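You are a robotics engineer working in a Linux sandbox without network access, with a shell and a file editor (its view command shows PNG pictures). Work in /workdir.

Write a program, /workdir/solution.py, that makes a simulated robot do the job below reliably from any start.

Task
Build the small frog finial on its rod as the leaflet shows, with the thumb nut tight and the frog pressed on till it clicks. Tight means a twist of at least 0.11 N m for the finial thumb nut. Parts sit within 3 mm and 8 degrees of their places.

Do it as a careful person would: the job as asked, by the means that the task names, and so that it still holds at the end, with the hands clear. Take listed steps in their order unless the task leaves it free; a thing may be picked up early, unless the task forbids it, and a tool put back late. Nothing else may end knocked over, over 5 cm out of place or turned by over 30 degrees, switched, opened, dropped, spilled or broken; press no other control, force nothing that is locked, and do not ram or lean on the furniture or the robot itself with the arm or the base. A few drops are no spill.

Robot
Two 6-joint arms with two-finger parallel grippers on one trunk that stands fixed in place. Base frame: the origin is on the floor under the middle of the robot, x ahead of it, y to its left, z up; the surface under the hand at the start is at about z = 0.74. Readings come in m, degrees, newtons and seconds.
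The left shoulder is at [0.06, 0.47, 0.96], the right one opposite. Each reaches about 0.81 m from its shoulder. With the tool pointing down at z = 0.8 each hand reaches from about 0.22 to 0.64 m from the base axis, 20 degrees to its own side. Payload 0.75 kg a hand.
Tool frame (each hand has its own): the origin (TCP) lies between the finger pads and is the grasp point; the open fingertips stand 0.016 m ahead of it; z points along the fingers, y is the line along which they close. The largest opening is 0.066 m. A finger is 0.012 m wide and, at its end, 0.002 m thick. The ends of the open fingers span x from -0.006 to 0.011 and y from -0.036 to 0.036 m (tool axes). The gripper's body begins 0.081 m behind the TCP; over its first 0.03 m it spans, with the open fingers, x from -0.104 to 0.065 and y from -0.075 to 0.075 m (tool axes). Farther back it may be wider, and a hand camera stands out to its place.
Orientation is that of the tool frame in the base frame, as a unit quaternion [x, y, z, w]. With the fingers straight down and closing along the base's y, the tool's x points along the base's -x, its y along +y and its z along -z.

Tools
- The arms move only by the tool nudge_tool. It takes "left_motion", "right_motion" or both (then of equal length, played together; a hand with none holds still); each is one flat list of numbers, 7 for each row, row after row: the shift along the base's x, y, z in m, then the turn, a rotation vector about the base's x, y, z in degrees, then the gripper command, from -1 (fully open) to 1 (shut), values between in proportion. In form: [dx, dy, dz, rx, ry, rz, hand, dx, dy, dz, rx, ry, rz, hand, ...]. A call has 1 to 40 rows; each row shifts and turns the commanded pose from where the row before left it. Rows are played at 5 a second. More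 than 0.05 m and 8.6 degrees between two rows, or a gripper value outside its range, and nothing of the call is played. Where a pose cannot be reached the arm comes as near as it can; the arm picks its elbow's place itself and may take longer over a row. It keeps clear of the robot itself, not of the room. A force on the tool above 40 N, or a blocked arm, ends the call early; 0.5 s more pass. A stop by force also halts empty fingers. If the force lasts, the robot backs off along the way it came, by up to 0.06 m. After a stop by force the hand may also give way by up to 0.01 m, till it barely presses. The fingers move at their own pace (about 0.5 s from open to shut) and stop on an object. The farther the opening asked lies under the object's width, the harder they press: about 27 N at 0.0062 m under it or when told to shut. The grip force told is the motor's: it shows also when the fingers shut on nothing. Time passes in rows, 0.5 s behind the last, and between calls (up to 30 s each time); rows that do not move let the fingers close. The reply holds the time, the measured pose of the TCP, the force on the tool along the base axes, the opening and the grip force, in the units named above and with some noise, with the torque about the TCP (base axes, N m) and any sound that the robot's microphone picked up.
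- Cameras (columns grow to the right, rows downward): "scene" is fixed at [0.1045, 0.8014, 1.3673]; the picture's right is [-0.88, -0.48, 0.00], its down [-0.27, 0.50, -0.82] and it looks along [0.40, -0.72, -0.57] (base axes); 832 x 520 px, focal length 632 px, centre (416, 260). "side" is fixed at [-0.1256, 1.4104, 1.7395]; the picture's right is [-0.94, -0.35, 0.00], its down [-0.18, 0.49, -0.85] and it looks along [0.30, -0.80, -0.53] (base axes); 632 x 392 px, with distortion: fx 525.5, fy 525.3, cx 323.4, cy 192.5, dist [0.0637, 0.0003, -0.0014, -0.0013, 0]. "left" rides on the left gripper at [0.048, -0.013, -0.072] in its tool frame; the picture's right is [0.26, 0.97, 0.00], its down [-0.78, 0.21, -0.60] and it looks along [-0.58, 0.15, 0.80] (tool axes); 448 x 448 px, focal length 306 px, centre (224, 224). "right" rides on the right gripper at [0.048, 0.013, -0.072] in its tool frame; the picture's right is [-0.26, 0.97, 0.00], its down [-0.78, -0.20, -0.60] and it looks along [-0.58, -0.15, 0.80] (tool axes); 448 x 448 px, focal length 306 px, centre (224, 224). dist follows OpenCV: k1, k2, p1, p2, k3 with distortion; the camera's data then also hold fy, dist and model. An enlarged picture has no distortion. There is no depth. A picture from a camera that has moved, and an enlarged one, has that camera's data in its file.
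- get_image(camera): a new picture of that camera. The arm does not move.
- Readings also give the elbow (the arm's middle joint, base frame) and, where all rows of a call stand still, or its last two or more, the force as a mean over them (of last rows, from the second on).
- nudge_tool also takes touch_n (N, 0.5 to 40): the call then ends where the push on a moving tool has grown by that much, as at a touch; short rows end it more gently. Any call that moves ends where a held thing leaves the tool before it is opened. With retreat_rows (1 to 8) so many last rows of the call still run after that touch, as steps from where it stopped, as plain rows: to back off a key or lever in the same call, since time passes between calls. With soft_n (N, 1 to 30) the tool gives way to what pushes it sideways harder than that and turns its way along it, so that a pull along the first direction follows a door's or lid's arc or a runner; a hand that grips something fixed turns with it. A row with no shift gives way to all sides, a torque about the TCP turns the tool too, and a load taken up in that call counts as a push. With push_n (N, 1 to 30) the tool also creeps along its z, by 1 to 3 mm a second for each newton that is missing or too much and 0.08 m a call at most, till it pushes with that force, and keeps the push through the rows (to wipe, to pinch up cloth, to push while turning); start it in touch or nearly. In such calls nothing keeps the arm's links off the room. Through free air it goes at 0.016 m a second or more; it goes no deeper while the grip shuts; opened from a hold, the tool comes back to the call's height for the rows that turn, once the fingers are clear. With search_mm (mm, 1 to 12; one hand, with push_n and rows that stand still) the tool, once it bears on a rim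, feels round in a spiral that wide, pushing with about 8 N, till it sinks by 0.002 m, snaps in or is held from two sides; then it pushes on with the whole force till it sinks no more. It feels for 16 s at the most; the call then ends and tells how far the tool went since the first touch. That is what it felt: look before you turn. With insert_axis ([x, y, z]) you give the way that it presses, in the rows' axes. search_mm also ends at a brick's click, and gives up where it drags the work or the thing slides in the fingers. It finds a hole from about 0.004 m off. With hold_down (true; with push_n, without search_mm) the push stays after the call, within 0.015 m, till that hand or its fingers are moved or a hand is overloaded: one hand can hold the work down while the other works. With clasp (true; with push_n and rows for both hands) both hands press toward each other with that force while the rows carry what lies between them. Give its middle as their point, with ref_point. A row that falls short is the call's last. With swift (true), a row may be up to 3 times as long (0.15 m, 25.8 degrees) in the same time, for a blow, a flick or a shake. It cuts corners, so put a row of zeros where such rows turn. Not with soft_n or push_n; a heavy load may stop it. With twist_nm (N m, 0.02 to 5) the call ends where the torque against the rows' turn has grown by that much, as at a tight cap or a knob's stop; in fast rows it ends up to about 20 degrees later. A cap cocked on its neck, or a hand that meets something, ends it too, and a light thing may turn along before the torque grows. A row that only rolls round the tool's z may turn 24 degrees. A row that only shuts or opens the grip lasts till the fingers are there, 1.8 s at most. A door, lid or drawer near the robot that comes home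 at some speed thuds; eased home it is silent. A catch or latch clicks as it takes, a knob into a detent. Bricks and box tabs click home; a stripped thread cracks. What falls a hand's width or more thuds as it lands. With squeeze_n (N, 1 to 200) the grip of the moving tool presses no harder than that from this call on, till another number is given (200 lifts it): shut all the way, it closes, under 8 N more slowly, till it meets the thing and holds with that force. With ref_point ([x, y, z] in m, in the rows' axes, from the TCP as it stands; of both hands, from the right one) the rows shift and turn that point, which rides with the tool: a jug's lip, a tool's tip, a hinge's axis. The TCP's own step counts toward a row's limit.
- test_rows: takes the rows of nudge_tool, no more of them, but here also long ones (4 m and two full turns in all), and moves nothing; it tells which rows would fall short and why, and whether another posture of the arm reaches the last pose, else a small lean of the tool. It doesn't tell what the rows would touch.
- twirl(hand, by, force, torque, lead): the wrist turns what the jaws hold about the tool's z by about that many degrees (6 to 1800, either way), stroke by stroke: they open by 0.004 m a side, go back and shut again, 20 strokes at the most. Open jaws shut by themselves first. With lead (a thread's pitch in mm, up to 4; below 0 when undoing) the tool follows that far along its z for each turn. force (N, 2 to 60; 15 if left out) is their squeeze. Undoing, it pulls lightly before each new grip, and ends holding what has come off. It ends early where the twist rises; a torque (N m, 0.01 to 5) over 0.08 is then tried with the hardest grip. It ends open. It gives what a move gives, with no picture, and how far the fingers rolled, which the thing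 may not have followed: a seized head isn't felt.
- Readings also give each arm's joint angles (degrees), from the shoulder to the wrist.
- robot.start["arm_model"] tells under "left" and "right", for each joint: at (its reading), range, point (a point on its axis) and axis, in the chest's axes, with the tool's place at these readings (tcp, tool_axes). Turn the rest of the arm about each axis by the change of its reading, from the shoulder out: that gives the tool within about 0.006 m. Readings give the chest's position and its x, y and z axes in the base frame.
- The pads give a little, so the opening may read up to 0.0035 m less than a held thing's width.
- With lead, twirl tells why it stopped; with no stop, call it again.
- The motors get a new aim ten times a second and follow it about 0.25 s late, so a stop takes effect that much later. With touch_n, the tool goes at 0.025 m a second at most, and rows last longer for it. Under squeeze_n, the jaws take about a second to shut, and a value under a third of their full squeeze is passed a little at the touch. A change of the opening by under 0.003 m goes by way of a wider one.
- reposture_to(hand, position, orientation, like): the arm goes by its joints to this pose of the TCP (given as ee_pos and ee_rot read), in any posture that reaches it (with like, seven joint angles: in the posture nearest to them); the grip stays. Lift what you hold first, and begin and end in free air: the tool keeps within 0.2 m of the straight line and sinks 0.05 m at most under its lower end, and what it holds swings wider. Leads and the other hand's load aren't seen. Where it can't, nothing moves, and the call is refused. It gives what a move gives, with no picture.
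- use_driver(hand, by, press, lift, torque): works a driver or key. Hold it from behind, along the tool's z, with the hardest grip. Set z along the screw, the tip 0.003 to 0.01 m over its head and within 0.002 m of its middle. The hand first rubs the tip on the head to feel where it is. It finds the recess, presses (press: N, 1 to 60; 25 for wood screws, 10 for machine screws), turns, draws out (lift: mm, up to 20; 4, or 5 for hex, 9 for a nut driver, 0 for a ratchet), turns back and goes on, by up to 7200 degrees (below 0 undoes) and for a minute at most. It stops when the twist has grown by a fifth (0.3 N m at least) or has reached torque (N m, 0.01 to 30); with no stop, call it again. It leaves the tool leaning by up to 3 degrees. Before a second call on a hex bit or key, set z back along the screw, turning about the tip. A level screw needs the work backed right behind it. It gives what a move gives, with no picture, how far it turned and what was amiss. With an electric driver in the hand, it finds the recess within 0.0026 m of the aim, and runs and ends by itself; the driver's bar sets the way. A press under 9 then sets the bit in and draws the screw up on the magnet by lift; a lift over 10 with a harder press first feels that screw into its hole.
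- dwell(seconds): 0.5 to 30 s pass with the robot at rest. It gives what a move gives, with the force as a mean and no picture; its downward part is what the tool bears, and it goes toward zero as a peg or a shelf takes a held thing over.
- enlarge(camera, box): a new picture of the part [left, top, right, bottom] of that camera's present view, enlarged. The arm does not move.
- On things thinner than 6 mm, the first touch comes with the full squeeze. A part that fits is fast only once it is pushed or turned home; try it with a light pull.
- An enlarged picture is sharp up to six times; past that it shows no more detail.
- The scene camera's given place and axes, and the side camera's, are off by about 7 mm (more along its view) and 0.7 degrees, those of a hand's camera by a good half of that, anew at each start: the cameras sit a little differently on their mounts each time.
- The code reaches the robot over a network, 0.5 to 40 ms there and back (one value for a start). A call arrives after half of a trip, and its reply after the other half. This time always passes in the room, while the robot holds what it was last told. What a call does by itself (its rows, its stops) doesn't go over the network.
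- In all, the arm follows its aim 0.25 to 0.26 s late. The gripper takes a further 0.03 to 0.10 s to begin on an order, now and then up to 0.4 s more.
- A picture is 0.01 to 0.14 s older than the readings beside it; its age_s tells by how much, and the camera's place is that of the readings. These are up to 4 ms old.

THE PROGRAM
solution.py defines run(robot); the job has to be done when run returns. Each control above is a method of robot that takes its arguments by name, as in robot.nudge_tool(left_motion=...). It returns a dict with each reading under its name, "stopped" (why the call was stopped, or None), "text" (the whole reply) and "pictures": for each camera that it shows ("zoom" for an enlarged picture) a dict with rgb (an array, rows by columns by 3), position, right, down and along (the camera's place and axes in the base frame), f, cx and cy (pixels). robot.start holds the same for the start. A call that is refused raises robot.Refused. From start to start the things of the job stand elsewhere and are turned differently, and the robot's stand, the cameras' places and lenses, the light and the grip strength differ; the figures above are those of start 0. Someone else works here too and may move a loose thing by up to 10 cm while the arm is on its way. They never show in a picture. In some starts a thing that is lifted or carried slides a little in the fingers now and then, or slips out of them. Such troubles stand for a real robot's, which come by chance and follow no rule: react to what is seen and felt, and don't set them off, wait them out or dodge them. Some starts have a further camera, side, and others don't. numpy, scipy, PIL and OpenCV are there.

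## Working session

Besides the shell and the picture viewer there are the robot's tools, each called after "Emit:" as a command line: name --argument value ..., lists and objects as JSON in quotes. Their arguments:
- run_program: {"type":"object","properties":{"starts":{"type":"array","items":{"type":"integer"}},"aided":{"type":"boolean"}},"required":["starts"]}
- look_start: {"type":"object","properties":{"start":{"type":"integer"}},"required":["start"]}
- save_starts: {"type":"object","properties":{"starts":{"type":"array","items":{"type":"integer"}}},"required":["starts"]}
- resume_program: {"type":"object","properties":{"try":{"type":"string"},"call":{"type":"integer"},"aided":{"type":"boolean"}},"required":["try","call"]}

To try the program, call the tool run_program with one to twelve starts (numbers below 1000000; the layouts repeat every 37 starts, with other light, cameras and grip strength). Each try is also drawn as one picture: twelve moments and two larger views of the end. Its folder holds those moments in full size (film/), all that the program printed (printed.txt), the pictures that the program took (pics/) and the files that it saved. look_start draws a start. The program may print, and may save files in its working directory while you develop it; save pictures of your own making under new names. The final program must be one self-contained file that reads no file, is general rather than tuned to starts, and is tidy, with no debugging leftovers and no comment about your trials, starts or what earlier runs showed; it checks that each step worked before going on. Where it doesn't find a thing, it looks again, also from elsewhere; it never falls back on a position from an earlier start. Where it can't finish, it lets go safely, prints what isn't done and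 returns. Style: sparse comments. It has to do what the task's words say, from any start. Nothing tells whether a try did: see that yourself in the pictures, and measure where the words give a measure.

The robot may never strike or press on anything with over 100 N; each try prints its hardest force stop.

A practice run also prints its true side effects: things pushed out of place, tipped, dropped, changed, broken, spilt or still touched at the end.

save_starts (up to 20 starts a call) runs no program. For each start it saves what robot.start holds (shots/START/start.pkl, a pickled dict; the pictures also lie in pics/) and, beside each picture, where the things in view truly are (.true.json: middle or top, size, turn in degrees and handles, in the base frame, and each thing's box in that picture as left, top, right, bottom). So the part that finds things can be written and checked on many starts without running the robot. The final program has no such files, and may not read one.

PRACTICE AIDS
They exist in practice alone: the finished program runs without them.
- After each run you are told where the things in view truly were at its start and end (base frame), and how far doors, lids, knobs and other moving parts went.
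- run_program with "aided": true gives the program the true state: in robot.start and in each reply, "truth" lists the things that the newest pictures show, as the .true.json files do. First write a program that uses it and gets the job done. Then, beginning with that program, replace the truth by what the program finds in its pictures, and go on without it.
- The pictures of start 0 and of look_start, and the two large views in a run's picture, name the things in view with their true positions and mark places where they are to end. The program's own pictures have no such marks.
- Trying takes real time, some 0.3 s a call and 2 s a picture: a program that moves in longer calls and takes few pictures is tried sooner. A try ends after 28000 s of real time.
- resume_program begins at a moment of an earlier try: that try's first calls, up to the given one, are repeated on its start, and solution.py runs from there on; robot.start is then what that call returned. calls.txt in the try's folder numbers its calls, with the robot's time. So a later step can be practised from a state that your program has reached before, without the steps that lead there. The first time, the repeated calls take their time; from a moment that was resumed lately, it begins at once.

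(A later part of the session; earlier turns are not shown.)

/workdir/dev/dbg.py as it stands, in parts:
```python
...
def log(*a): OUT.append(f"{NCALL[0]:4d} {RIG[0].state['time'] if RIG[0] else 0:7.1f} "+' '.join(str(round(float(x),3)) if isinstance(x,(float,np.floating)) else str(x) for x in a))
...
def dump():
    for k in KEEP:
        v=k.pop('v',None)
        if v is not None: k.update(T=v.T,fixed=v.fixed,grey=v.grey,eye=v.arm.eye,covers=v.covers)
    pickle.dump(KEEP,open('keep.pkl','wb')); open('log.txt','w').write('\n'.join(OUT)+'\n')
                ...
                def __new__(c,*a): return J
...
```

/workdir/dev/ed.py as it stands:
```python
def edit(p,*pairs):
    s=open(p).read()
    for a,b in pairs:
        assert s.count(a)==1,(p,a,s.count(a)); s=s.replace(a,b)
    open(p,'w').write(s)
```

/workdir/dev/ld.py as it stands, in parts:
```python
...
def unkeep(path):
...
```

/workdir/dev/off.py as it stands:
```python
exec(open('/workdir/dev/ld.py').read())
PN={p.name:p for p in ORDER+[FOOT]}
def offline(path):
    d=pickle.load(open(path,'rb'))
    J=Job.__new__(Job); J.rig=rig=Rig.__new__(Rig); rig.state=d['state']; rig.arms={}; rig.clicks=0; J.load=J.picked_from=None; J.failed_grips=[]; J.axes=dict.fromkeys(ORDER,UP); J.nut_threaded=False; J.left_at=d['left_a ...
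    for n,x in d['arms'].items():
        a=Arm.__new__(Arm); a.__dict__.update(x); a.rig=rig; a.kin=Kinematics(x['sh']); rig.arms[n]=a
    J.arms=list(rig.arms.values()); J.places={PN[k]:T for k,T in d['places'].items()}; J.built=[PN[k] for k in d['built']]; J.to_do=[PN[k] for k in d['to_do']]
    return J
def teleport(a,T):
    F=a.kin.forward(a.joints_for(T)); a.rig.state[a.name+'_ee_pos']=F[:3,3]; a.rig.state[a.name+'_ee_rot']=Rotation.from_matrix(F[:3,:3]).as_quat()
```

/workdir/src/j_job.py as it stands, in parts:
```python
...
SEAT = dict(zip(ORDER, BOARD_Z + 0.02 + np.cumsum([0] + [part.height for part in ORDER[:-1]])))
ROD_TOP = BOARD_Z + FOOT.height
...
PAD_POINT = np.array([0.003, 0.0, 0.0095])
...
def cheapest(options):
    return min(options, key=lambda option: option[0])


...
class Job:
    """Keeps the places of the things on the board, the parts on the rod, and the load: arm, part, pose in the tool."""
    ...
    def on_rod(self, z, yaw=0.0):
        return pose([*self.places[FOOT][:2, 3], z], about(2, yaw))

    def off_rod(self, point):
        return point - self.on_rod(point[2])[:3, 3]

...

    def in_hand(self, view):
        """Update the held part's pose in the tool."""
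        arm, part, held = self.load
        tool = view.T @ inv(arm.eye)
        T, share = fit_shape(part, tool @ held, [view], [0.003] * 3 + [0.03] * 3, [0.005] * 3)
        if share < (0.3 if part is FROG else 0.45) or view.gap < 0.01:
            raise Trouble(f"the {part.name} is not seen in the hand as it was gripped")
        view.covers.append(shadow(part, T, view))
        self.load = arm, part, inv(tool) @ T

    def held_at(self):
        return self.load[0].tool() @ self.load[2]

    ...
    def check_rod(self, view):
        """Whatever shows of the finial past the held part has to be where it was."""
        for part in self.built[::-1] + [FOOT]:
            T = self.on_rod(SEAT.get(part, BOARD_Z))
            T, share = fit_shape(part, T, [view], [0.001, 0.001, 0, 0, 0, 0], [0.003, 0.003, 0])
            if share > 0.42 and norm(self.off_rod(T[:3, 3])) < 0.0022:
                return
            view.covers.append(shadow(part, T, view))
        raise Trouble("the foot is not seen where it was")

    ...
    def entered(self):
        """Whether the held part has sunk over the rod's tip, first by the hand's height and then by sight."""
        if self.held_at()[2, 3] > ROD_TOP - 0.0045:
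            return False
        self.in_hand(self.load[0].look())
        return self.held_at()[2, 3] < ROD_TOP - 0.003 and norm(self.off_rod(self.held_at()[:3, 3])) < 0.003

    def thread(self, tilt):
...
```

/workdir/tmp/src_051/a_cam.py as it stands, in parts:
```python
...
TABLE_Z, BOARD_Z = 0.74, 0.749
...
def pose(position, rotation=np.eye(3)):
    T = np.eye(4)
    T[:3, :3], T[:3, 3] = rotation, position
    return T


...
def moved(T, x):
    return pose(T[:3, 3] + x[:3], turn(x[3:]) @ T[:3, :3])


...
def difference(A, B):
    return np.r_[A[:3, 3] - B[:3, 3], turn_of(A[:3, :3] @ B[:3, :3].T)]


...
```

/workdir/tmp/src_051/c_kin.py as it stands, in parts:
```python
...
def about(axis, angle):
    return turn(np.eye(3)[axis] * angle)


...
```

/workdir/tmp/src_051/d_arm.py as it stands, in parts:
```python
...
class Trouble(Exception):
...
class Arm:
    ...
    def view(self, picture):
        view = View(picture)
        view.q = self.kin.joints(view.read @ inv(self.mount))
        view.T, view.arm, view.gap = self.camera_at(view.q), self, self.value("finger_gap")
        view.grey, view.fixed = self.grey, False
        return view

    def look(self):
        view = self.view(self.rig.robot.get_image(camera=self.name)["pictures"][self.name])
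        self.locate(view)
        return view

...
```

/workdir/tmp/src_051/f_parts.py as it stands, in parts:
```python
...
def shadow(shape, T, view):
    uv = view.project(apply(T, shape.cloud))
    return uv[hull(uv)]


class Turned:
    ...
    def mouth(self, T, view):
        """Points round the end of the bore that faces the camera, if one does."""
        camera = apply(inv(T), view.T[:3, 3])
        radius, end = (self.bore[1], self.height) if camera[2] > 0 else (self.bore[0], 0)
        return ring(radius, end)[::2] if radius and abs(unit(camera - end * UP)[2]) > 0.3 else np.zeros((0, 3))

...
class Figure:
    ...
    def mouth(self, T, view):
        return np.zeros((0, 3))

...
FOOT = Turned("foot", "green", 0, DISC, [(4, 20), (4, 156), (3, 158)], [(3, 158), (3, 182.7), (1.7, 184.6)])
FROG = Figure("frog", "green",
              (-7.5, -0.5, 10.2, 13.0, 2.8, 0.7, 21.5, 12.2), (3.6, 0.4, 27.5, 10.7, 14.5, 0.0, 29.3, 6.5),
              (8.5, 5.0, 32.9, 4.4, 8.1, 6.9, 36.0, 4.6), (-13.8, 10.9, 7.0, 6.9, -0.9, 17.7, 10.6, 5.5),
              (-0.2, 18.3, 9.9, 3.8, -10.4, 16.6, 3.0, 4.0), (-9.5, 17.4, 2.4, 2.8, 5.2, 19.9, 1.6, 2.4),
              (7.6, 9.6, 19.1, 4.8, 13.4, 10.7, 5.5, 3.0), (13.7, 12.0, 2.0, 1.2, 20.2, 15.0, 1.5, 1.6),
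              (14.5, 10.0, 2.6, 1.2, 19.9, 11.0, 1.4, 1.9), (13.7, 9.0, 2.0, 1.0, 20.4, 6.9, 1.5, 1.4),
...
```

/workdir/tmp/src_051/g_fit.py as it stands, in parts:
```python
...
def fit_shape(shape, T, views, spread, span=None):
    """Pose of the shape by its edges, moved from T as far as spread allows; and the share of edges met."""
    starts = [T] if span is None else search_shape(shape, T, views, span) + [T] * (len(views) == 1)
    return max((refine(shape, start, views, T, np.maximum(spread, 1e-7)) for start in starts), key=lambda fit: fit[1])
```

View /workdir/tmp/a.png

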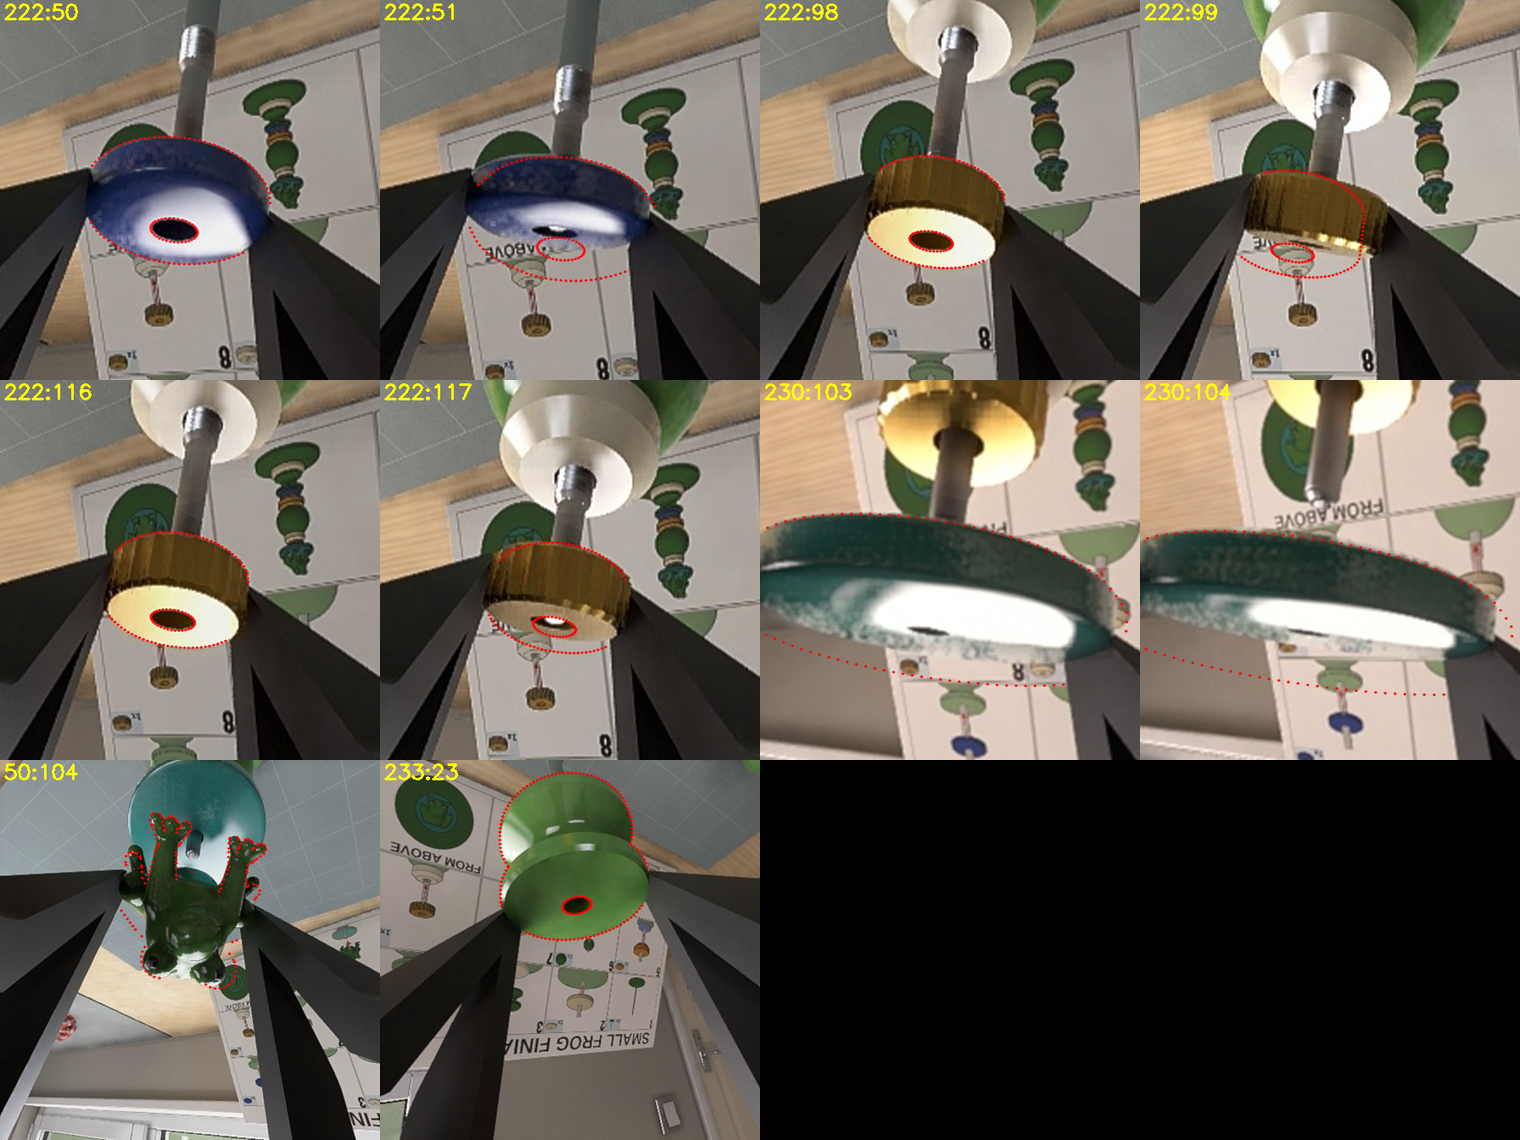

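```bash
cd /workdir && python3 - <<'E'
exec(open('dev/ed.py').read())
edit('src/j_job.py',
('''    def in_hand(self, view):
        """Update the held part's pose in the tool."""
        arm, part, held = self.load
        tool = view.T @ inv(arm.eye)
        T, share = fit_shape(part, tool @ held, [view], [0.003] * 3 + [0.03] * 3, [0.005] * 3)
        if share < (0.3 if part is FROG else 0.45) or view.gap < 0.01:
            raise Trouble(f"the {part.name} is not seen in the hand as it was gripped")
        view.covers.append(shadow(part, T, view))
        self.load = arm, part, inv(tool) @ T
''','''    def sight_load(self, view):
        """The held part's pose in this view; it may have slid, or swung about the line between the pads."""
        arm, part, held = self.load
        fits = []
        for swing in (0, -0.12, 0.12, -0.24, 0.24):
            T = view.T @ inv(arm.eye) @ pose(PAD_POINT, about(1, swing)) @ pose(-PAD_POINT) @ held
            T, share = fit_shape(part, T, [view], [0.003] * 3 + [0.03] * 3, [0.005] * 3)
            fits.append((0.1 * bool(swing) - share, share, T))
            if share > 0.75:
                break
        _, share, T = cheapest(fits)
        if share < (0.3 if part is FROG else 0.45) or view.gap < 0.01:
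            raise Trouble(f"the {part.name} is not seen in the hand as it was gripped")
        return T

    def in_hand(self, view):
        """Update the held part's pose in the tool."""
        arm, part, _ = self.load
        T = self.sight_load(view)
        view.covers.append(shadow(part, T, view))
        self.load = arm, part, arm.eye @ inv(view.T) @ T
'''),
('''        self.in_hand(self.load[0].look())
        return self.held_at()[2, 3] < ROD_TOP - 0.003 and norm(self.off_rod(self.held_at()[:3, 3])) < 0.003
''','''        mouth = self.sight_load(self.load[0].look())[:3, 3]
        return mouth[2] < ROD_TOP - 0.003 and norm(self.off_rod(mouth)) < 0.0035
'''),
('''        for part in self.built[::-1] + [FOOT]:
            T = self.on_rod(SEAT.get(part, BOARD_Z))
''','''        shows = False
        for part in self.built[::-1] + [FOOT]:
            T = self.on_rod(SEAT.get(part, BOARD_Z))
'''),
('''            view.covers.append(shadow(part, T, view))
        raise Trouble("the foot is not seen where it was")
''','''            shows |= share > 0
            view.covers.append(shadow(part, T, view))
        if shows:
            raise Trouble("the foot is not seen where it was")
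'''))
E
cat > tmp/h3.py <<'E'
exec(open('dev/off.py').read())
import re,time
n=0; t0=time.process_time()
for f in sorted(glob.glob('runs/051_*/log.txt')+glob.glob('runs/049_*/log.txt'))[int(sys.argv[1])::2]:
    D=pickle.load(open(f[:-7]+'keep.pkl','rb')); L=open(f).read().split('\n'); foot=None
    for prev,l in zip(L,L[1:]):
        m=re.search(r'fit refit foot \[(\d+)\]',l)
        if m: foot=[T for n_,T in D[int(m[1])]['fits'] if n_=='foot'][0]
        m=re.search(r'fit in_hand (.*) \[(\d+)\] ([\d.]+) \[([^\]]*)\] \[([^\]]*)\]',l)
        if not m: continue
        d=D[int(m[2])]; R=d['fits'][0][1]; part=PN[m[1]]; n+=1
        if float(m[3])>.75 and 'push' not in prev: continue
        pickle.dump([d],open(f'tmp/one{sys.argv[1]}.pkl','wb')); v=unkeep(f'tmp/one{sys.argv[1]}.pkl')[0]; v.covers=[]
        x=np.r_[np.array(m[4].split(),float)/1e3,np.radians(np.array(m[5].split(),float))]; T0=moved(R,-x)
        J=Job.__new__(Job); J.load=(v.arm,part,v.arm.eye@inv(v.T)@T0); J.places={FOOT:foot}
        try: T=J.sight_load(v)
        except Trouble: print(f[5:-8],m[2],part.name,'trouble',m[3],round(v.gap*1e3)); continue
        a=np.degrees(norm(difference(T,R)[3:])); off=norm(J.off_rod(T[:3,3]))*1e3; z=(T[2,3]-ROD_TOP)*1e3
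        if a>2 or ('push' in prev and (off>2 or z>-4)): print(f[5:-8],m[2],part.name,'push' in prev,'old',m[3],'new',round(fit_shape(part,T,[v],[.001]*6)[1],2),'turn',round(a),'off',round(off,1),'z',round(z,1))
print(n,time.process_time()-t0)
E
python3 tmp/h3.py 0 > tmp/o0.txt 2>&1 & python3 tmp/h3.py 1 > tmp/o1.txt 2>&1; wait; cat tmp/o0.txt tmp/o1.txt
```

```text
049_start189 40 finial ball False old 0.49 new 0.7 turn 2 off 1.8 z 9.1
049_start189 41 finial ball False old 0.49 new 0.78 turn 3 off 3.5 z 5.7
049_start189 42 finial ball True old 0.69 new 0.68 turn 0 off 3.8 z 24.1
049_start192 97 lily pad True old 0.44 new 0.82 turn 5 off 0.6 z 17.7
051_start222 51 bead ring True old 0.41 new 0.73 turn 15 off 1.2 z -8.4
051_start222 99 thumb nut trouble 0.43 26
051_start222 117 thumb nut True old 0.42 new 0.81 turn 12 off 1.8 z -10.2
051_start222 135 thumb nut True old 0.79 new 0.77 turn 0 off 3.3 z -5.9
051_start227 100 frog True old 0.47 new 0.68 turn 13 off 0.9 z -6.4
370 55.757464215
049_start124 77 thumb nut True old 0.41 new 0.81 turn 19 off 1.6 z 21.8
049_start203 163 frog True old 0.48 new 0.61 turn 7 off 2.2 z 22.4
051_start230 61 thumb nut True old 0.7 new 0.69 turn 0 off 0.5 z 22.5
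051_start230 97 lily pad True old 0.46 new 0.63 turn 4 off 0.3 z -8.3
051_start230 98 lily pad False old 0.55 new 0.67 turn 5 off 2.6 z 18.8
051_start230 101 lily pad True old 0.54 new 0.55 turn 0 off 3.3 z -2.4
051_start230 102 lily pad False old 0.48 new 0.72 turn 5 off 3.0 z 16.5
051_start230 104 lily pad True old 0.44 new 0.72 turn 6 off 2.5 z 13.1
051_start230 129 frog True old 0.53 new 0.66 turn 4 off 1.4 z -6.6
051_start50 63 thumb nut True old 0.7 new 0.82 turn 3 off 0.1 z -11.2
051_start50 100 frog True old 0.41 new 0.58 turn 15 off 2.1 z 23.1
051_start50 101 frog False old 0.44 new 0.58 turn 15 off 1.3 z 1.3
051_start50 102 frog True old 0.44 new 0.58 turn 14 off 2.8 z 13.0
051_start50 103 frog False old 0.44 new 0.6 turn 14 off 0.8 z 0.6
051_start50 104 frog True old 0.45 new 0.62 turn 14 off 3.3 z 15.1
051_start50 122 frog True old 0.44 new 0.6 turn 12 off 0.7 z -7.2
365 92.70975065600001
```

```bash
cd /workdir && cat dev/b.sh && ls src && wc -l src/*.py && diff -r src tmp/src_051 | head -200
```

```text
#!/bin/bash
# build solution.py from src + optional test script
cd /workdir; cat src/*.py "$@" > solution.py; python3 -m py_compile solution.py
a_cam.py
b_grid.py
c_kin.py
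d_arm.py
e_fingers.py
f_parts.py
g_fit.py
h_room.py
i_find.py
j_job.py
  106 src/a_cam.py
  105 src/b_grid.py
   38 src/c_kin.py
  221 src/d_arm.py
   45 src/e_fingers.py
  136 src/f_parts.py
   69 src/g_fit.py
   87 src/h_room.py
  217 src/i_find.py
  711 src/j_job.py
 1735 total
diff -r src/j_job.py tmp/src_051/j_job.py
407,408c407,408
<     def sight_load(self, view):
<         """The held part's pose in this view; it may have slid, or swung about the line between the pads."""
---
>     def in_hand(self, view):
>         """Update the held part's pose in the tool."""
410,417c410,411
<         fits = []
<         for swing in (0, -0.12, 0.12, -0.24, 0.24):
<             T = view.T @ inv(arm.eye) @ pose(PAD_POINT, about(1, swing)) @ pose(-PAD_POINT) @ held
<             T, share = fit_shape(part, T, [view], [0.003] * 3 + [0.03] * 3, [0.005] * 3)
<             fits.append((0.1 * bool(swing) - share, share, T))
<             if share > 0.75:
<                 break
<         _, share, T = cheapest(fits)
---
>         tool = view.T @ inv(arm.eye)
>         T, share = fit_shape(part, tool @ held, [view], [0.003] * 3 + [0.03] * 3, [0.005] * 3)
420,425d413
<         return T
< 
<     def in_hand(self, view):
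<         """Update the held part's pose in the tool."""
<         arm, part, _ = self.load
<         T = self.sight_load(view)
427c415
<         self.load = arm, part, arm.eye @ inv(view.T) @ T
---
>         self.load = arm, part, inv(tool) @ T
440d427
<         shows = False
446d432
<             shows |= share > 0
448,449c434
<         if shows:
<             raise Trouble("the foot is not seen where it was")
---
>         raise Trouble("the foot is not seen where it was")
465,466c450,451
<         mouth = self.sight_load(self.load[0].look())[:3, 3]
<         return mouth[2] < ROD_TOP - 0.003 and norm(self.off_rod(mouth)) < 0.0035
---
>         self.in_hand(self.load[0].look())
>         return self.held_at()[2, 3] < ROD_TOP - 0.003 and norm(self.off_rod(self.held_at()[:3, 3])) < 0.003
```

```bash
cd /workdir && sed -n 1,380p src/j_job.py
```

```text
ORDER = [PLINTH, SPOOL, BEAD, CUP, BALL, COLLAR, NUT, PAD, FROG]
SEAT = dict(zip(ORDER, BOARD_Z + 0.02 + np.cumsum([0] + [part.height for part in ORDER[:-1]])))
ROD_TOP = BOARD_Z + FOOT.height
LEAD = 0.00125 / (2 * np.pi)
TIGHT = 0.22  # twice the twist asked, since the reading holds the joints' friction too
GRIP_LEVEL = {SPOOL: 0.027, CUP: 0.011, BALL: 0.025, FROG: 0.0106}
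PAD_POINT = np.array([0.003, 0.0, 0.0095])
NUT_POINT = np.array([0.0, 0.0, 0.012])
TILTS = np.radians(np.arange(0, 51, 2.5))
PUTTING_SPOTS = np.array(list(itertools.product(np.arange(-0.135, 0.14, 0.0225), np.arange(-0.3, 0.31, 0.025), [BOARD_Z])))
# Places to look from with the left hand (x, y, heading, tilt); the right hand's are their mirror images.
STATIONS = [[(-0.16, 0.1, 0.0, 0.0), (-0.16, 0.33, 0.0, 0.0), (-0.05, 0.2, 1.2, 0.0),
             (-0.02, 0.26, 0.3, -0.2), (-0.04, 0.1, -0.4, 0.0), (-0.08, 0.26, -1.3, 0.3)],
            [(-0.12, 0.0, -0.9, 0.1), (-0.12, 0.2, 0.0, 0.3), (-0.14, 0.3, 1.0, 0.0),
             (0.04, 0.36, 0.0, 0.2), (0.05, 0.2, -0.5, 0.3), (0.02, 0.05, -0.8, 0.3)]]


def grip_on(part, place, heading, tilt):
    """The tool's pose with its pads on the part's widest band and its fingertips just off the board."""
    axes = tool_axes(heading, tilt)
    level = max(GRIP_LEVEL.get(part, 0), 0.001 + 0.0051 * (np.cos(tilt) + abs(np.sin(tilt))))
    return pose(apply(place, [-0.0009 * (part is FROG), 0, level]) - axes @ PAD_POINT, axes)


def grip_cost(arm, T, gap, posts, limit=np.inf):
    """Cost of reaching down to T; infinite where it cannot be done, or not below that limit."""
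    cost = strain(arm, T)
    if cost < limit:
        cost += strain(arm, raised(T, 0.065))
    free = room(arm, T, gap, posts) if cost < limit else 0
    return np.inf if free < 0.006 else cost + 3 * max(1 - free / 0.025, 0) ** 2


def fallen(place):
    """Whether a part in that place is tipped over, or lies on top of another thing."""
    return not upright(place) or 0.004 < place[2, 3] - BOARD_Z < 0.06


def opening(part):
    return min(2 * part.radius + 0.016, OPEN)


def cheapest(options):
    return min(options, key=lambda option: option[0])


def reaching(part, spot, ways):
    """The cheapest of those ways (cost, arm, tilt and more), with the strain of holding the part at that spot."""
    best = np.inf, *ways[0][1:]
    for cost, arm, tilt, *more in ways:
        if cost < best[0] and norm(spot - arm.shoulder()) < 0.63 + 0.2 * tilt:
            cost += strain(arm, grip_on(part, pose(spot), arm.heading(spot), tilt))
            best = cheapest([best, (cost, arm, tilt, *more)])
    return best


class Job:
    """Keeps the places of the things on the board, the parts on the rod, and the load: arm, part, pose in the tool."""

    def __init__(self, robot):
        self.rig = Rig(robot)
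        self.arms = list(self.rig.arms.values())
        self.places, self.built, self.to_do, self.failed_grips = {}, [], list(ORDER), []
        self.load, self.picked_from, self.left_at = None, None, np.eye(4)
        self.axes, self.nut_threaded = dict.fromkeys(ORDER, UP), False

    def on_rod(self, z, yaw=0.0):
        return pose([*self.places[FOOT][:2, 3], z], about(2, yaw))

    def off_rod(self, point):
        return point - self.on_rod(point[2])[:3, 3]

    def posts(self, but=None):
        if FOOT not in self.places:
            return np.array([(0, 0, 1, ROD_TOP)])
        axis = self.places[FOOT][:2, 3]
        posts = [(*axis, FOOT.radius, BOARD_Z + BASE.height), (*axis, 0.04, SEAT[PLINTH]), (*axis, 0.004, ROD_TOP)]
        posts += [(*axis, part.radius, SEAT[part] + part.height) for part in self.built]
        return np.array(posts + [post(part, T) for part, T in self.places.items() if part not in (FOOT, but)])

    def go(self, arm, goal):
        carried = apply(self.load[2], self.load[1].cloud[::5]) if self.holds(arm) else None
        for T in route(arm, goal, self.posts(), carried):
            stop = arm.glide(T)
            if stop:
                raise Trouble(f"the {arm.name} arm was stopped on its way ({stop})")

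    def holds(self, arm):
        return self.load is not None and self.load[0] is arm

    def park(self, arm):
        point = arm.shoulder() + [0.27, -0.03 * arm.side, 0.1]
        if norm(arm.tool()[:3, 3] - point) > 0.04:
            self.go(arm, pose(point, tool_axes(arm.heading(point))))

    def travel(self, arm, goal):
        for other in self.arms:
            if other is not arm:
                self.park(other)
        self.go(arm, goal)

    def survey(self, arm, stations):
        views = []
        for x, y, heading, tilt in stations:
            self.travel(arm, overhead(arm, pose([x, y * arm.side, 1.01], tool_axes(heading * arm.side, tilt)), 0))
            views.append(arm.look())
        return views

    def get_bearings(self, arm, views):
        """Tie the arm to the board and its camera to its fingers, adding to the views."""
        for stations in STATIONS:
            for half in (stations[:3], stations[3:]):
                views += self.survey(arm, half)
                centre_board(self.arms, views)
            if arm.fixes >= 4 and calibrate_fingers(arm, [view for view in views if view.arm is arm]):
                return
        raise Trouble(f"the {arm.name} hand does not make out the board and its own fingers")

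    def take_stock(self, views, parts):
        """Update the places of the foot and of those parts, as far as the views show them."""
        found = {}
        for part in [FOOT] + parts:
            place = find_part(BASE if part is FOOT else part, views, found)
            if place is not None:
                found[part] = self.places[part] = place
            if part is FOOT and FOOT in self.places:
                for view in views:
                    view.covers = self.stack_shadows(view)

    def stack_shadows(self, view):
        return [shadow(part, self.on_rod(SEAT[part]), view) for part in self.built]

    def face(self, arm, point, distance, side=0.0):
        """Go to where the hand's camera sees that point just beyond the fingertips."""
        sight = arm.eye[:3, 3] + distance * unit(TIP - arm.eye[:3, 3])
        options = []
        for tilt, swing in itertools.product(np.arange(0, 1.2, 0.1), np.arange(-1.4, 1.5, 0.35)):
            axes = tool_axes(arm.heading(point) + swing, tilt)
            T = pose(point - axes @ sight, axes)
            tight = max(1 - room(arm, T, OPEN, self.posts()) / 0.035, 0)
            awry = 0.5 * abs(tilt - 0.2) + (abs(side) + 0.2) * abs(swing - side)
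            options.append((strain(arm, T) + 30 * tight + awry, T))
        self.travel(arm, cheapest(options)[1])

    def look_at(self, arm, point, distance, side=0.0):
        self.face(arm, point, distance, side)
        return arm.look()

    def loose(self):
        return {part: T for part, T in self.places.items() if part is not FOOT}

    def covered(self, part, views):
        """The views with the known things masked out; the foot, on which the part may lie, only if they look alike."""
        things = [*self.loose().items()] + [(BASE, self.places[FOOT])] * (part.colour == FOOT.colour)
        for view in views:
            view.covers = self.stack_shadows(view) + [shadow(thing, T, view) for thing, T in things]
        return views

    def seek(self, part, views):
        """Place the part, whichever way up it lies, by close looks at the spots where the views show its colour."""
        self.places.pop(part, None)
        for spot in likely_spots(part, self.covered(part, views), self.loose()):
            arm = min(self.arms, key=lambda arm: norm(arm.shoulder() - spot))
            distance = 0.19 if norm(self.off_rod(spot)) > 0.11 else 0.27
            close = [self.look_at(arm, spot + 0.01 * UP, distance, side) for side in (1.4, 0, -1.4)]
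            propped = apart(spot[None], self.posts()) < part.radius
            place = any_pose(part, spot, self.covered(part, close), int(propped))
            if place is not None and norm(self.off_rod(apply(place, part.middle))) > 0.012:
                self.places[part] = place
                if part in REVERSIBLE and self.ends_swapped(part, arm):
                    self.places[part] = flipped(part, place)
                self.axes[part] = self.places[part][:3, 2]
                break

    def ends_swapped(self, part, arm):
        """Tell the like ends of a part apart: by the countersink if that can be seen, else by the axis expected."""
        place = self.places[part]
        if part is NUT or not upright(place):
            return place[:3, 2] @ self.axes[part] < 0
        mouth = apply(place, part.height * UP)
        self.face(arm, mouth, 0.15, 0.7)
        return countersunk(arm.zoom(mouth), mouth)

    def refit(self, part, view, level, span):
        """Update the place of the part, which rests at that level, from a close view."""
        T = raised(self.places[part], level - self.places[part][2, 3])
        spans = [span, span, 0 if view.fixed else 0.002]
        T, share = fit_shape(part, T, [view], spans + [0, 0, 0.2 * (part is FROG)], spans)
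        if share < (0.42 if upright(T) else 0.3):
            raise Trouble(f"the {part.name} is not seen where it was")
        self.places[part] = T

    def free_arms(self):
        """The arms that hold nothing, the one whose hand is nearest to the rod first."""
        return sorted((arm for arm in self.arms if not self.holds(arm)),
                      key=lambda arm: norm((arm.tool() - self.on_rod(ROD_TOP))[:3, 3]))

    def see_foot(self, arm):
        view = self.look_at(arm, self.on_rod(BOARD_Z + 0.06)[:3, 3], 0.28)
        view.covers = self.stack_shadows(view)
        self.refit(FOOT, view, BOARD_Z, 0.008)
        view.covers = []
        return view

    def lowest(self, part, tilt):
        """How far down the rod the part can be carried before the rod's tip nears the palm."""
        grip = grip_on(part, np.eye(4), 0, tilt)
        return max(SEAT[part], ROD_TOP - apply(grip, PAD_POINT)[2] - (0.074 + PAD_POINT[2]) / np.cos(tilt))

    def threading(self, part, arm, tilt):
        """Cost and heading of the best way to bring the part over the rod with that tilt."""
        ahead = arm.heading(self.on_rod(0)[:3, 3])
        return min((sum(strain(arm, grip_on(part, self.on_rod(z), heading, tilt))
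                        for z in (ROD_TOP + 0.026, self.lowest(part, tilt))), heading)
                   for heading in ahead + np.radians([0, -20, 20, -40, 40]))

    def shunned(self, T):
        return 2 * sum(norm(T - failed) < 0.4 for failed in self.failed_grips)

    def gripping(self, part, place, arm, tilt, headings):
        """Cost and heading of the best grip on the upright part with that tilt."""
        best, posts = (np.inf, 0.0), self.posts(part)
        for heading in headings:
            T = grip_on(part, place, heading, tilt)
            best = min(best, (self.shunned(T) + grip_cost(arm, T, opening(part), posts, best[0]), heading))
        return best

    def headings(self, place, arm, across_knees):
        if across_knees:
            return yaw_of(place) + np.array([0, np.pi])
        return arm.heading(place[:3, 3]) + np.radians(np.arange(-165, 166, 15))

    def rod_costs(self, part):
        """The arms and tilts with which the part can go onto the rod, the cheapest first."""
        options = [(3 * tilt + 10 * max(tilt - 0.6, 0) + self.threading(part, arm, tilt)[0], arm, tilt)
                   for arm, tilt in itertools.product(self.arms, TILTS)]
        options = sorted((option for option in options if option[0] < np.inf), key=lambda option: option[0])
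        if not options:
            raise Trouble("the rod is out of reach")
        return options

    def plan(self, part, place, rod_costs, limit=np.inf):
        """Cost, arm, tilt and heading of the best grip from which the part can go straight onto the rod."""
        best = limit, None, 0.0, 0.0
        for cost, arm, tilt in rod_costs:
            if cost < best[0]:
                more, heading = self.gripping(part, place, arm, tilt, self.headings(place, arm, part is FROG))
                best = cheapest([best, (cost + more, arm, tilt, heading)])
        return best

    def plan_relay(self, part, rod_costs, keep_free=()):
        """Cost of the grip that it leads to, grip, and new place (or None) for moving the part to a handier spot."""
        here, posts, grips, spots = self.places[part], np.vstack([self.posts(part), *keep_free]), [], []
        for arm, tilt, across_knees in itertools.product(self.arms, TILTS, {False, part is FROG}):
            cost, heading = self.gripping(part, here, arm, tilt, self.headings(here, arm, across_knees))
            if cost < np.inf:
                grips.append((cost + 3 * tilt - 1.5 * across_knees, arm, tilt, heading))
        if not grips:
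            raise Barred(f"the {part.name} is out of reach")
        for spot in PUTTING_SPOTS:
            clear = apart(spot[None], posts) - part.radius
            if clear > 0.01:
                giving, afar = reaching(part, spot, grips), norm(spot - rod_costs[0][1].shoulder())
                fixed = 0.5 * giving[0] + 60 * max(0.03 - clear, 0) + 3 * abs(afar - 0.47)
                spots.append((fixed + min(reaching(part, spot, rod_costs[::2])[0], 20 + 30 * afar), fixed, afar, spot, giving))
        best = np.inf, (np.inf, None, None)
        for _, fixed, afar, spot, (_, arm, tilt, heading) in sorted(spots, key=lambda spot: spot[0])[:40]:
            for ahead in arm.heading(spot) + np.array([0, -0.5, 0.5, -1, 1, -1.5, 1.5]):
                place = pose(spot, about(2, yaw_of(here) + ahead - heading))
                cost = fixed + 0.5 * self.gripping(part, place, arm, tilt, [ahead])[0]
                if cost < best[0]:
                    after = self.plan(part, place, rod_costs, min(best[0] - cost, 20 + 30 * afar))[0]
                    if cost + after < best[0] - 0.01:
                        best = cost + after, (after, (arm, grip_on(part, here, heading, tilt)), place)
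        return best[1]

    def plan_righting(self, part):
        """Arm and grip with the jaws' line square to the fallen part's axis, and the tilt that rights it."""
        here, best = self.places[part], (np.inf,)
        axis, posts = here[:3, 2], self.posts(part) - [0, 0, 0.002, 0.005]
        band = apply(here, part.middle if part is FROG else GRIP_LEVEL.get(part, part.height / 2) * UP)
        tips = np.vstack([finger_corners(opening(part), side, 0) for side in (1, -1)])
        for heading, tilt in itertools.product(np.arctan2(axis[1], axis[0]) + ANGLES[::4], np.r_[TILTS, -TILTS]):
            axes = tool_axes(heading, tilt)
            askew = np.arcsin(np.clip(axes[:, 1] @ axis, -1, 1))
            axes = turn(askew * unit(np.cross(axis, axes[:, 1]))) @ axes
            T, upright_tilt = pose(band - axes @ PAD_POINT, axes), np.arctan2(*(-axis @ axes)[::2])
            least = max(0.001 - headroom(apply(T, tips)), 0)
            for arm, lift in itertools.product(self.arms, least + np.array([0, 0.002, 0.004])):
                cost = abs(tilt) + 4 * abs(upright_tilt) + 2 * (upright_tilt < -1) + 6 * abs(askew) + 300 * lift
                if abs(askew) < 0.5 and lift < 0.006 and cost < best[0]:
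                    cost += self.shunned(T) + grip_cost(arm, raised(T, lift), opening(part), posts, best[0] - cost)
                    best = cheapest([best, (cost, arm, raised(T, lift), upright_tilt)])
        if best[0] == np.inf:
            raise Barred(f"the fallen {part.name} cannot be gripped")
        return best[1:]

    def plan_release(self, part, arm, held, upright_tilt):
        """Where to let the held part go, as near upright as the hand can lean, so that it settles onto its base."""
        posts, best = self.posts(part), (np.inf, None)
        spots = [(apart(spot[None], posts) - part.radius, spot) for spot in PUTTING_SPOTS[::3]]
        for tilt in np.clip(upright_tilt, -1.4, 1.4) - np.sign(upright_tilt) * np.arange(0, 0.7, 0.05):
            T = pose([0, 0, 0], tool_axes(0, tilt))
            low, palm = apply(T @ held, part.cloud)[:, 2].min(), apply(T, PALM)[:, 2].min()
            drop = max(low - palm + 0.012, 0)
            lean = abs(upright_tilt - tilt)
            for (clear, spot), heading in itertools.product(spots, ANGLES[::6]):
                cost = 4 * lean + 30 * max(lean - 1.2, 0) + 70 * drop + 40 * max(0.03 + 0.03 * lean - clear, 0)
                if clear > 0.015 and cost < best[0]:
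                    T = pose(spot + (drop - low) * UP, tool_axes(heading, tilt))
                    cost += 4 * abs(spot[0]) + grip_cost(arm, T, opening(part), posts, best[0] - cost)
                    best = cheapest([best, (cost, T @ held)])
        if best[1] is None:
            raise Trouble(f"no spot is free for the {part.name}")
        return best[1]

    def turn_up(self, part, arm, grip, upright_tilt):
        place = self.plan_release(part, arm, inv(grip) @ self.places[part], upright_tilt)
        self.pick(part, arm, grip)
        self.put_down(place)
        self.axes[part] = place[:3, 2]
        self.withdraw(arm)
        self.seek(part, [self.look_at(arm, apply(place, part.middle), 0.26)])

    def pick(self, part, arm, T):
        on_part, level = inv(self.places[part]) @ T, self.places[part][2, 3]

        def grip():
            return self.places[part] @ on_part

        self.failed_grips.append(T)
        out = self.off_rod(apply(self.places[part], part.middle))
        beside_rod = 0.012 < norm(out) < 0.08
        outside = overhead(arm, pose(0.04 * unit(out)) @ raised(T, 0.065), 0)
        self.travel(arm, outside if beside_rod else raised(T, 0.065))
        if beside_rod:
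            arm.glide(raised(T, 0.065), 0.06)
        self.refit(part, arm.look(), level, 0.008)
        arm.aim_gap(opening(part))
        above = post(part, self.places[part])[3] + 0.006 - apply(grip(), TIP)[2]
        arm.glide(raised(grip(), above), 0.06)
        self.refit(part, arm.look(), level, 0.004)
        arm.settle(raised(grip(), above), PAD_POINT, across=0.0012, along=0.004, tries=3)
        arm.glide(raised(grip(), 0.004), 0.03)
        if arm.settle(grip(), PAD_POINT, across=0.0015, along=0.0012, tries=3)[2] > 0.005:
            raise Trouble(f"the fingers do not get down beside the {part.name}")
        self.failed_grips.pop()
        lifted = raised(grip(), 0.065)
        arm.set_gap(0, squeeze_n=200)
        held = inv(arm.tool()) @ self.places[part]
        held[1, 3] = 0
        self.load, self.picked_from = (arm, part, held), self.places.pop(part)
        for goal in [lifted, outside] if beside_rod else [lifted]:
            arm.glide(goal, 0.08)
        if arm.value("finger_gap") < 0.01:
            raise Trouble(f"the {part.name} is not in the hand")

    def put_down(self, place):
        arm, part, held = self.load
        T = place @ inv(held)
        self.travel(arm, raised(T, 0.065))
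        arm.look()
        arm.glide(raised(T, 0.008), 0.05)
        arm.settle(raised(T, 0.004), held[:3, 3], across=0.003, along=0.0015, tries=2)
        arm.glide(raised(T, -0.001), 0.02, 0)
        self.let_go(post(part, place)[3] + 0.025)
        self.places[part] = place

    def let_go(self, height):
        arm, part, held = self.load
        self.load, self.left_at = None, arm.tool() @ held
        arm.set_gap(opening(part))
        arm.glide(raised(arm.tool(), max(height - apply(arm.tool(), TIP)[2], 0.01)), 0.08)
        arm.aim_gap(OPEN)

    def fetch(self, part):
        """Take the part in a grip that suits the rod, by way of a handier spot if need be; returns the tilt."""
        rod_costs = self.rod_costs(part)
```

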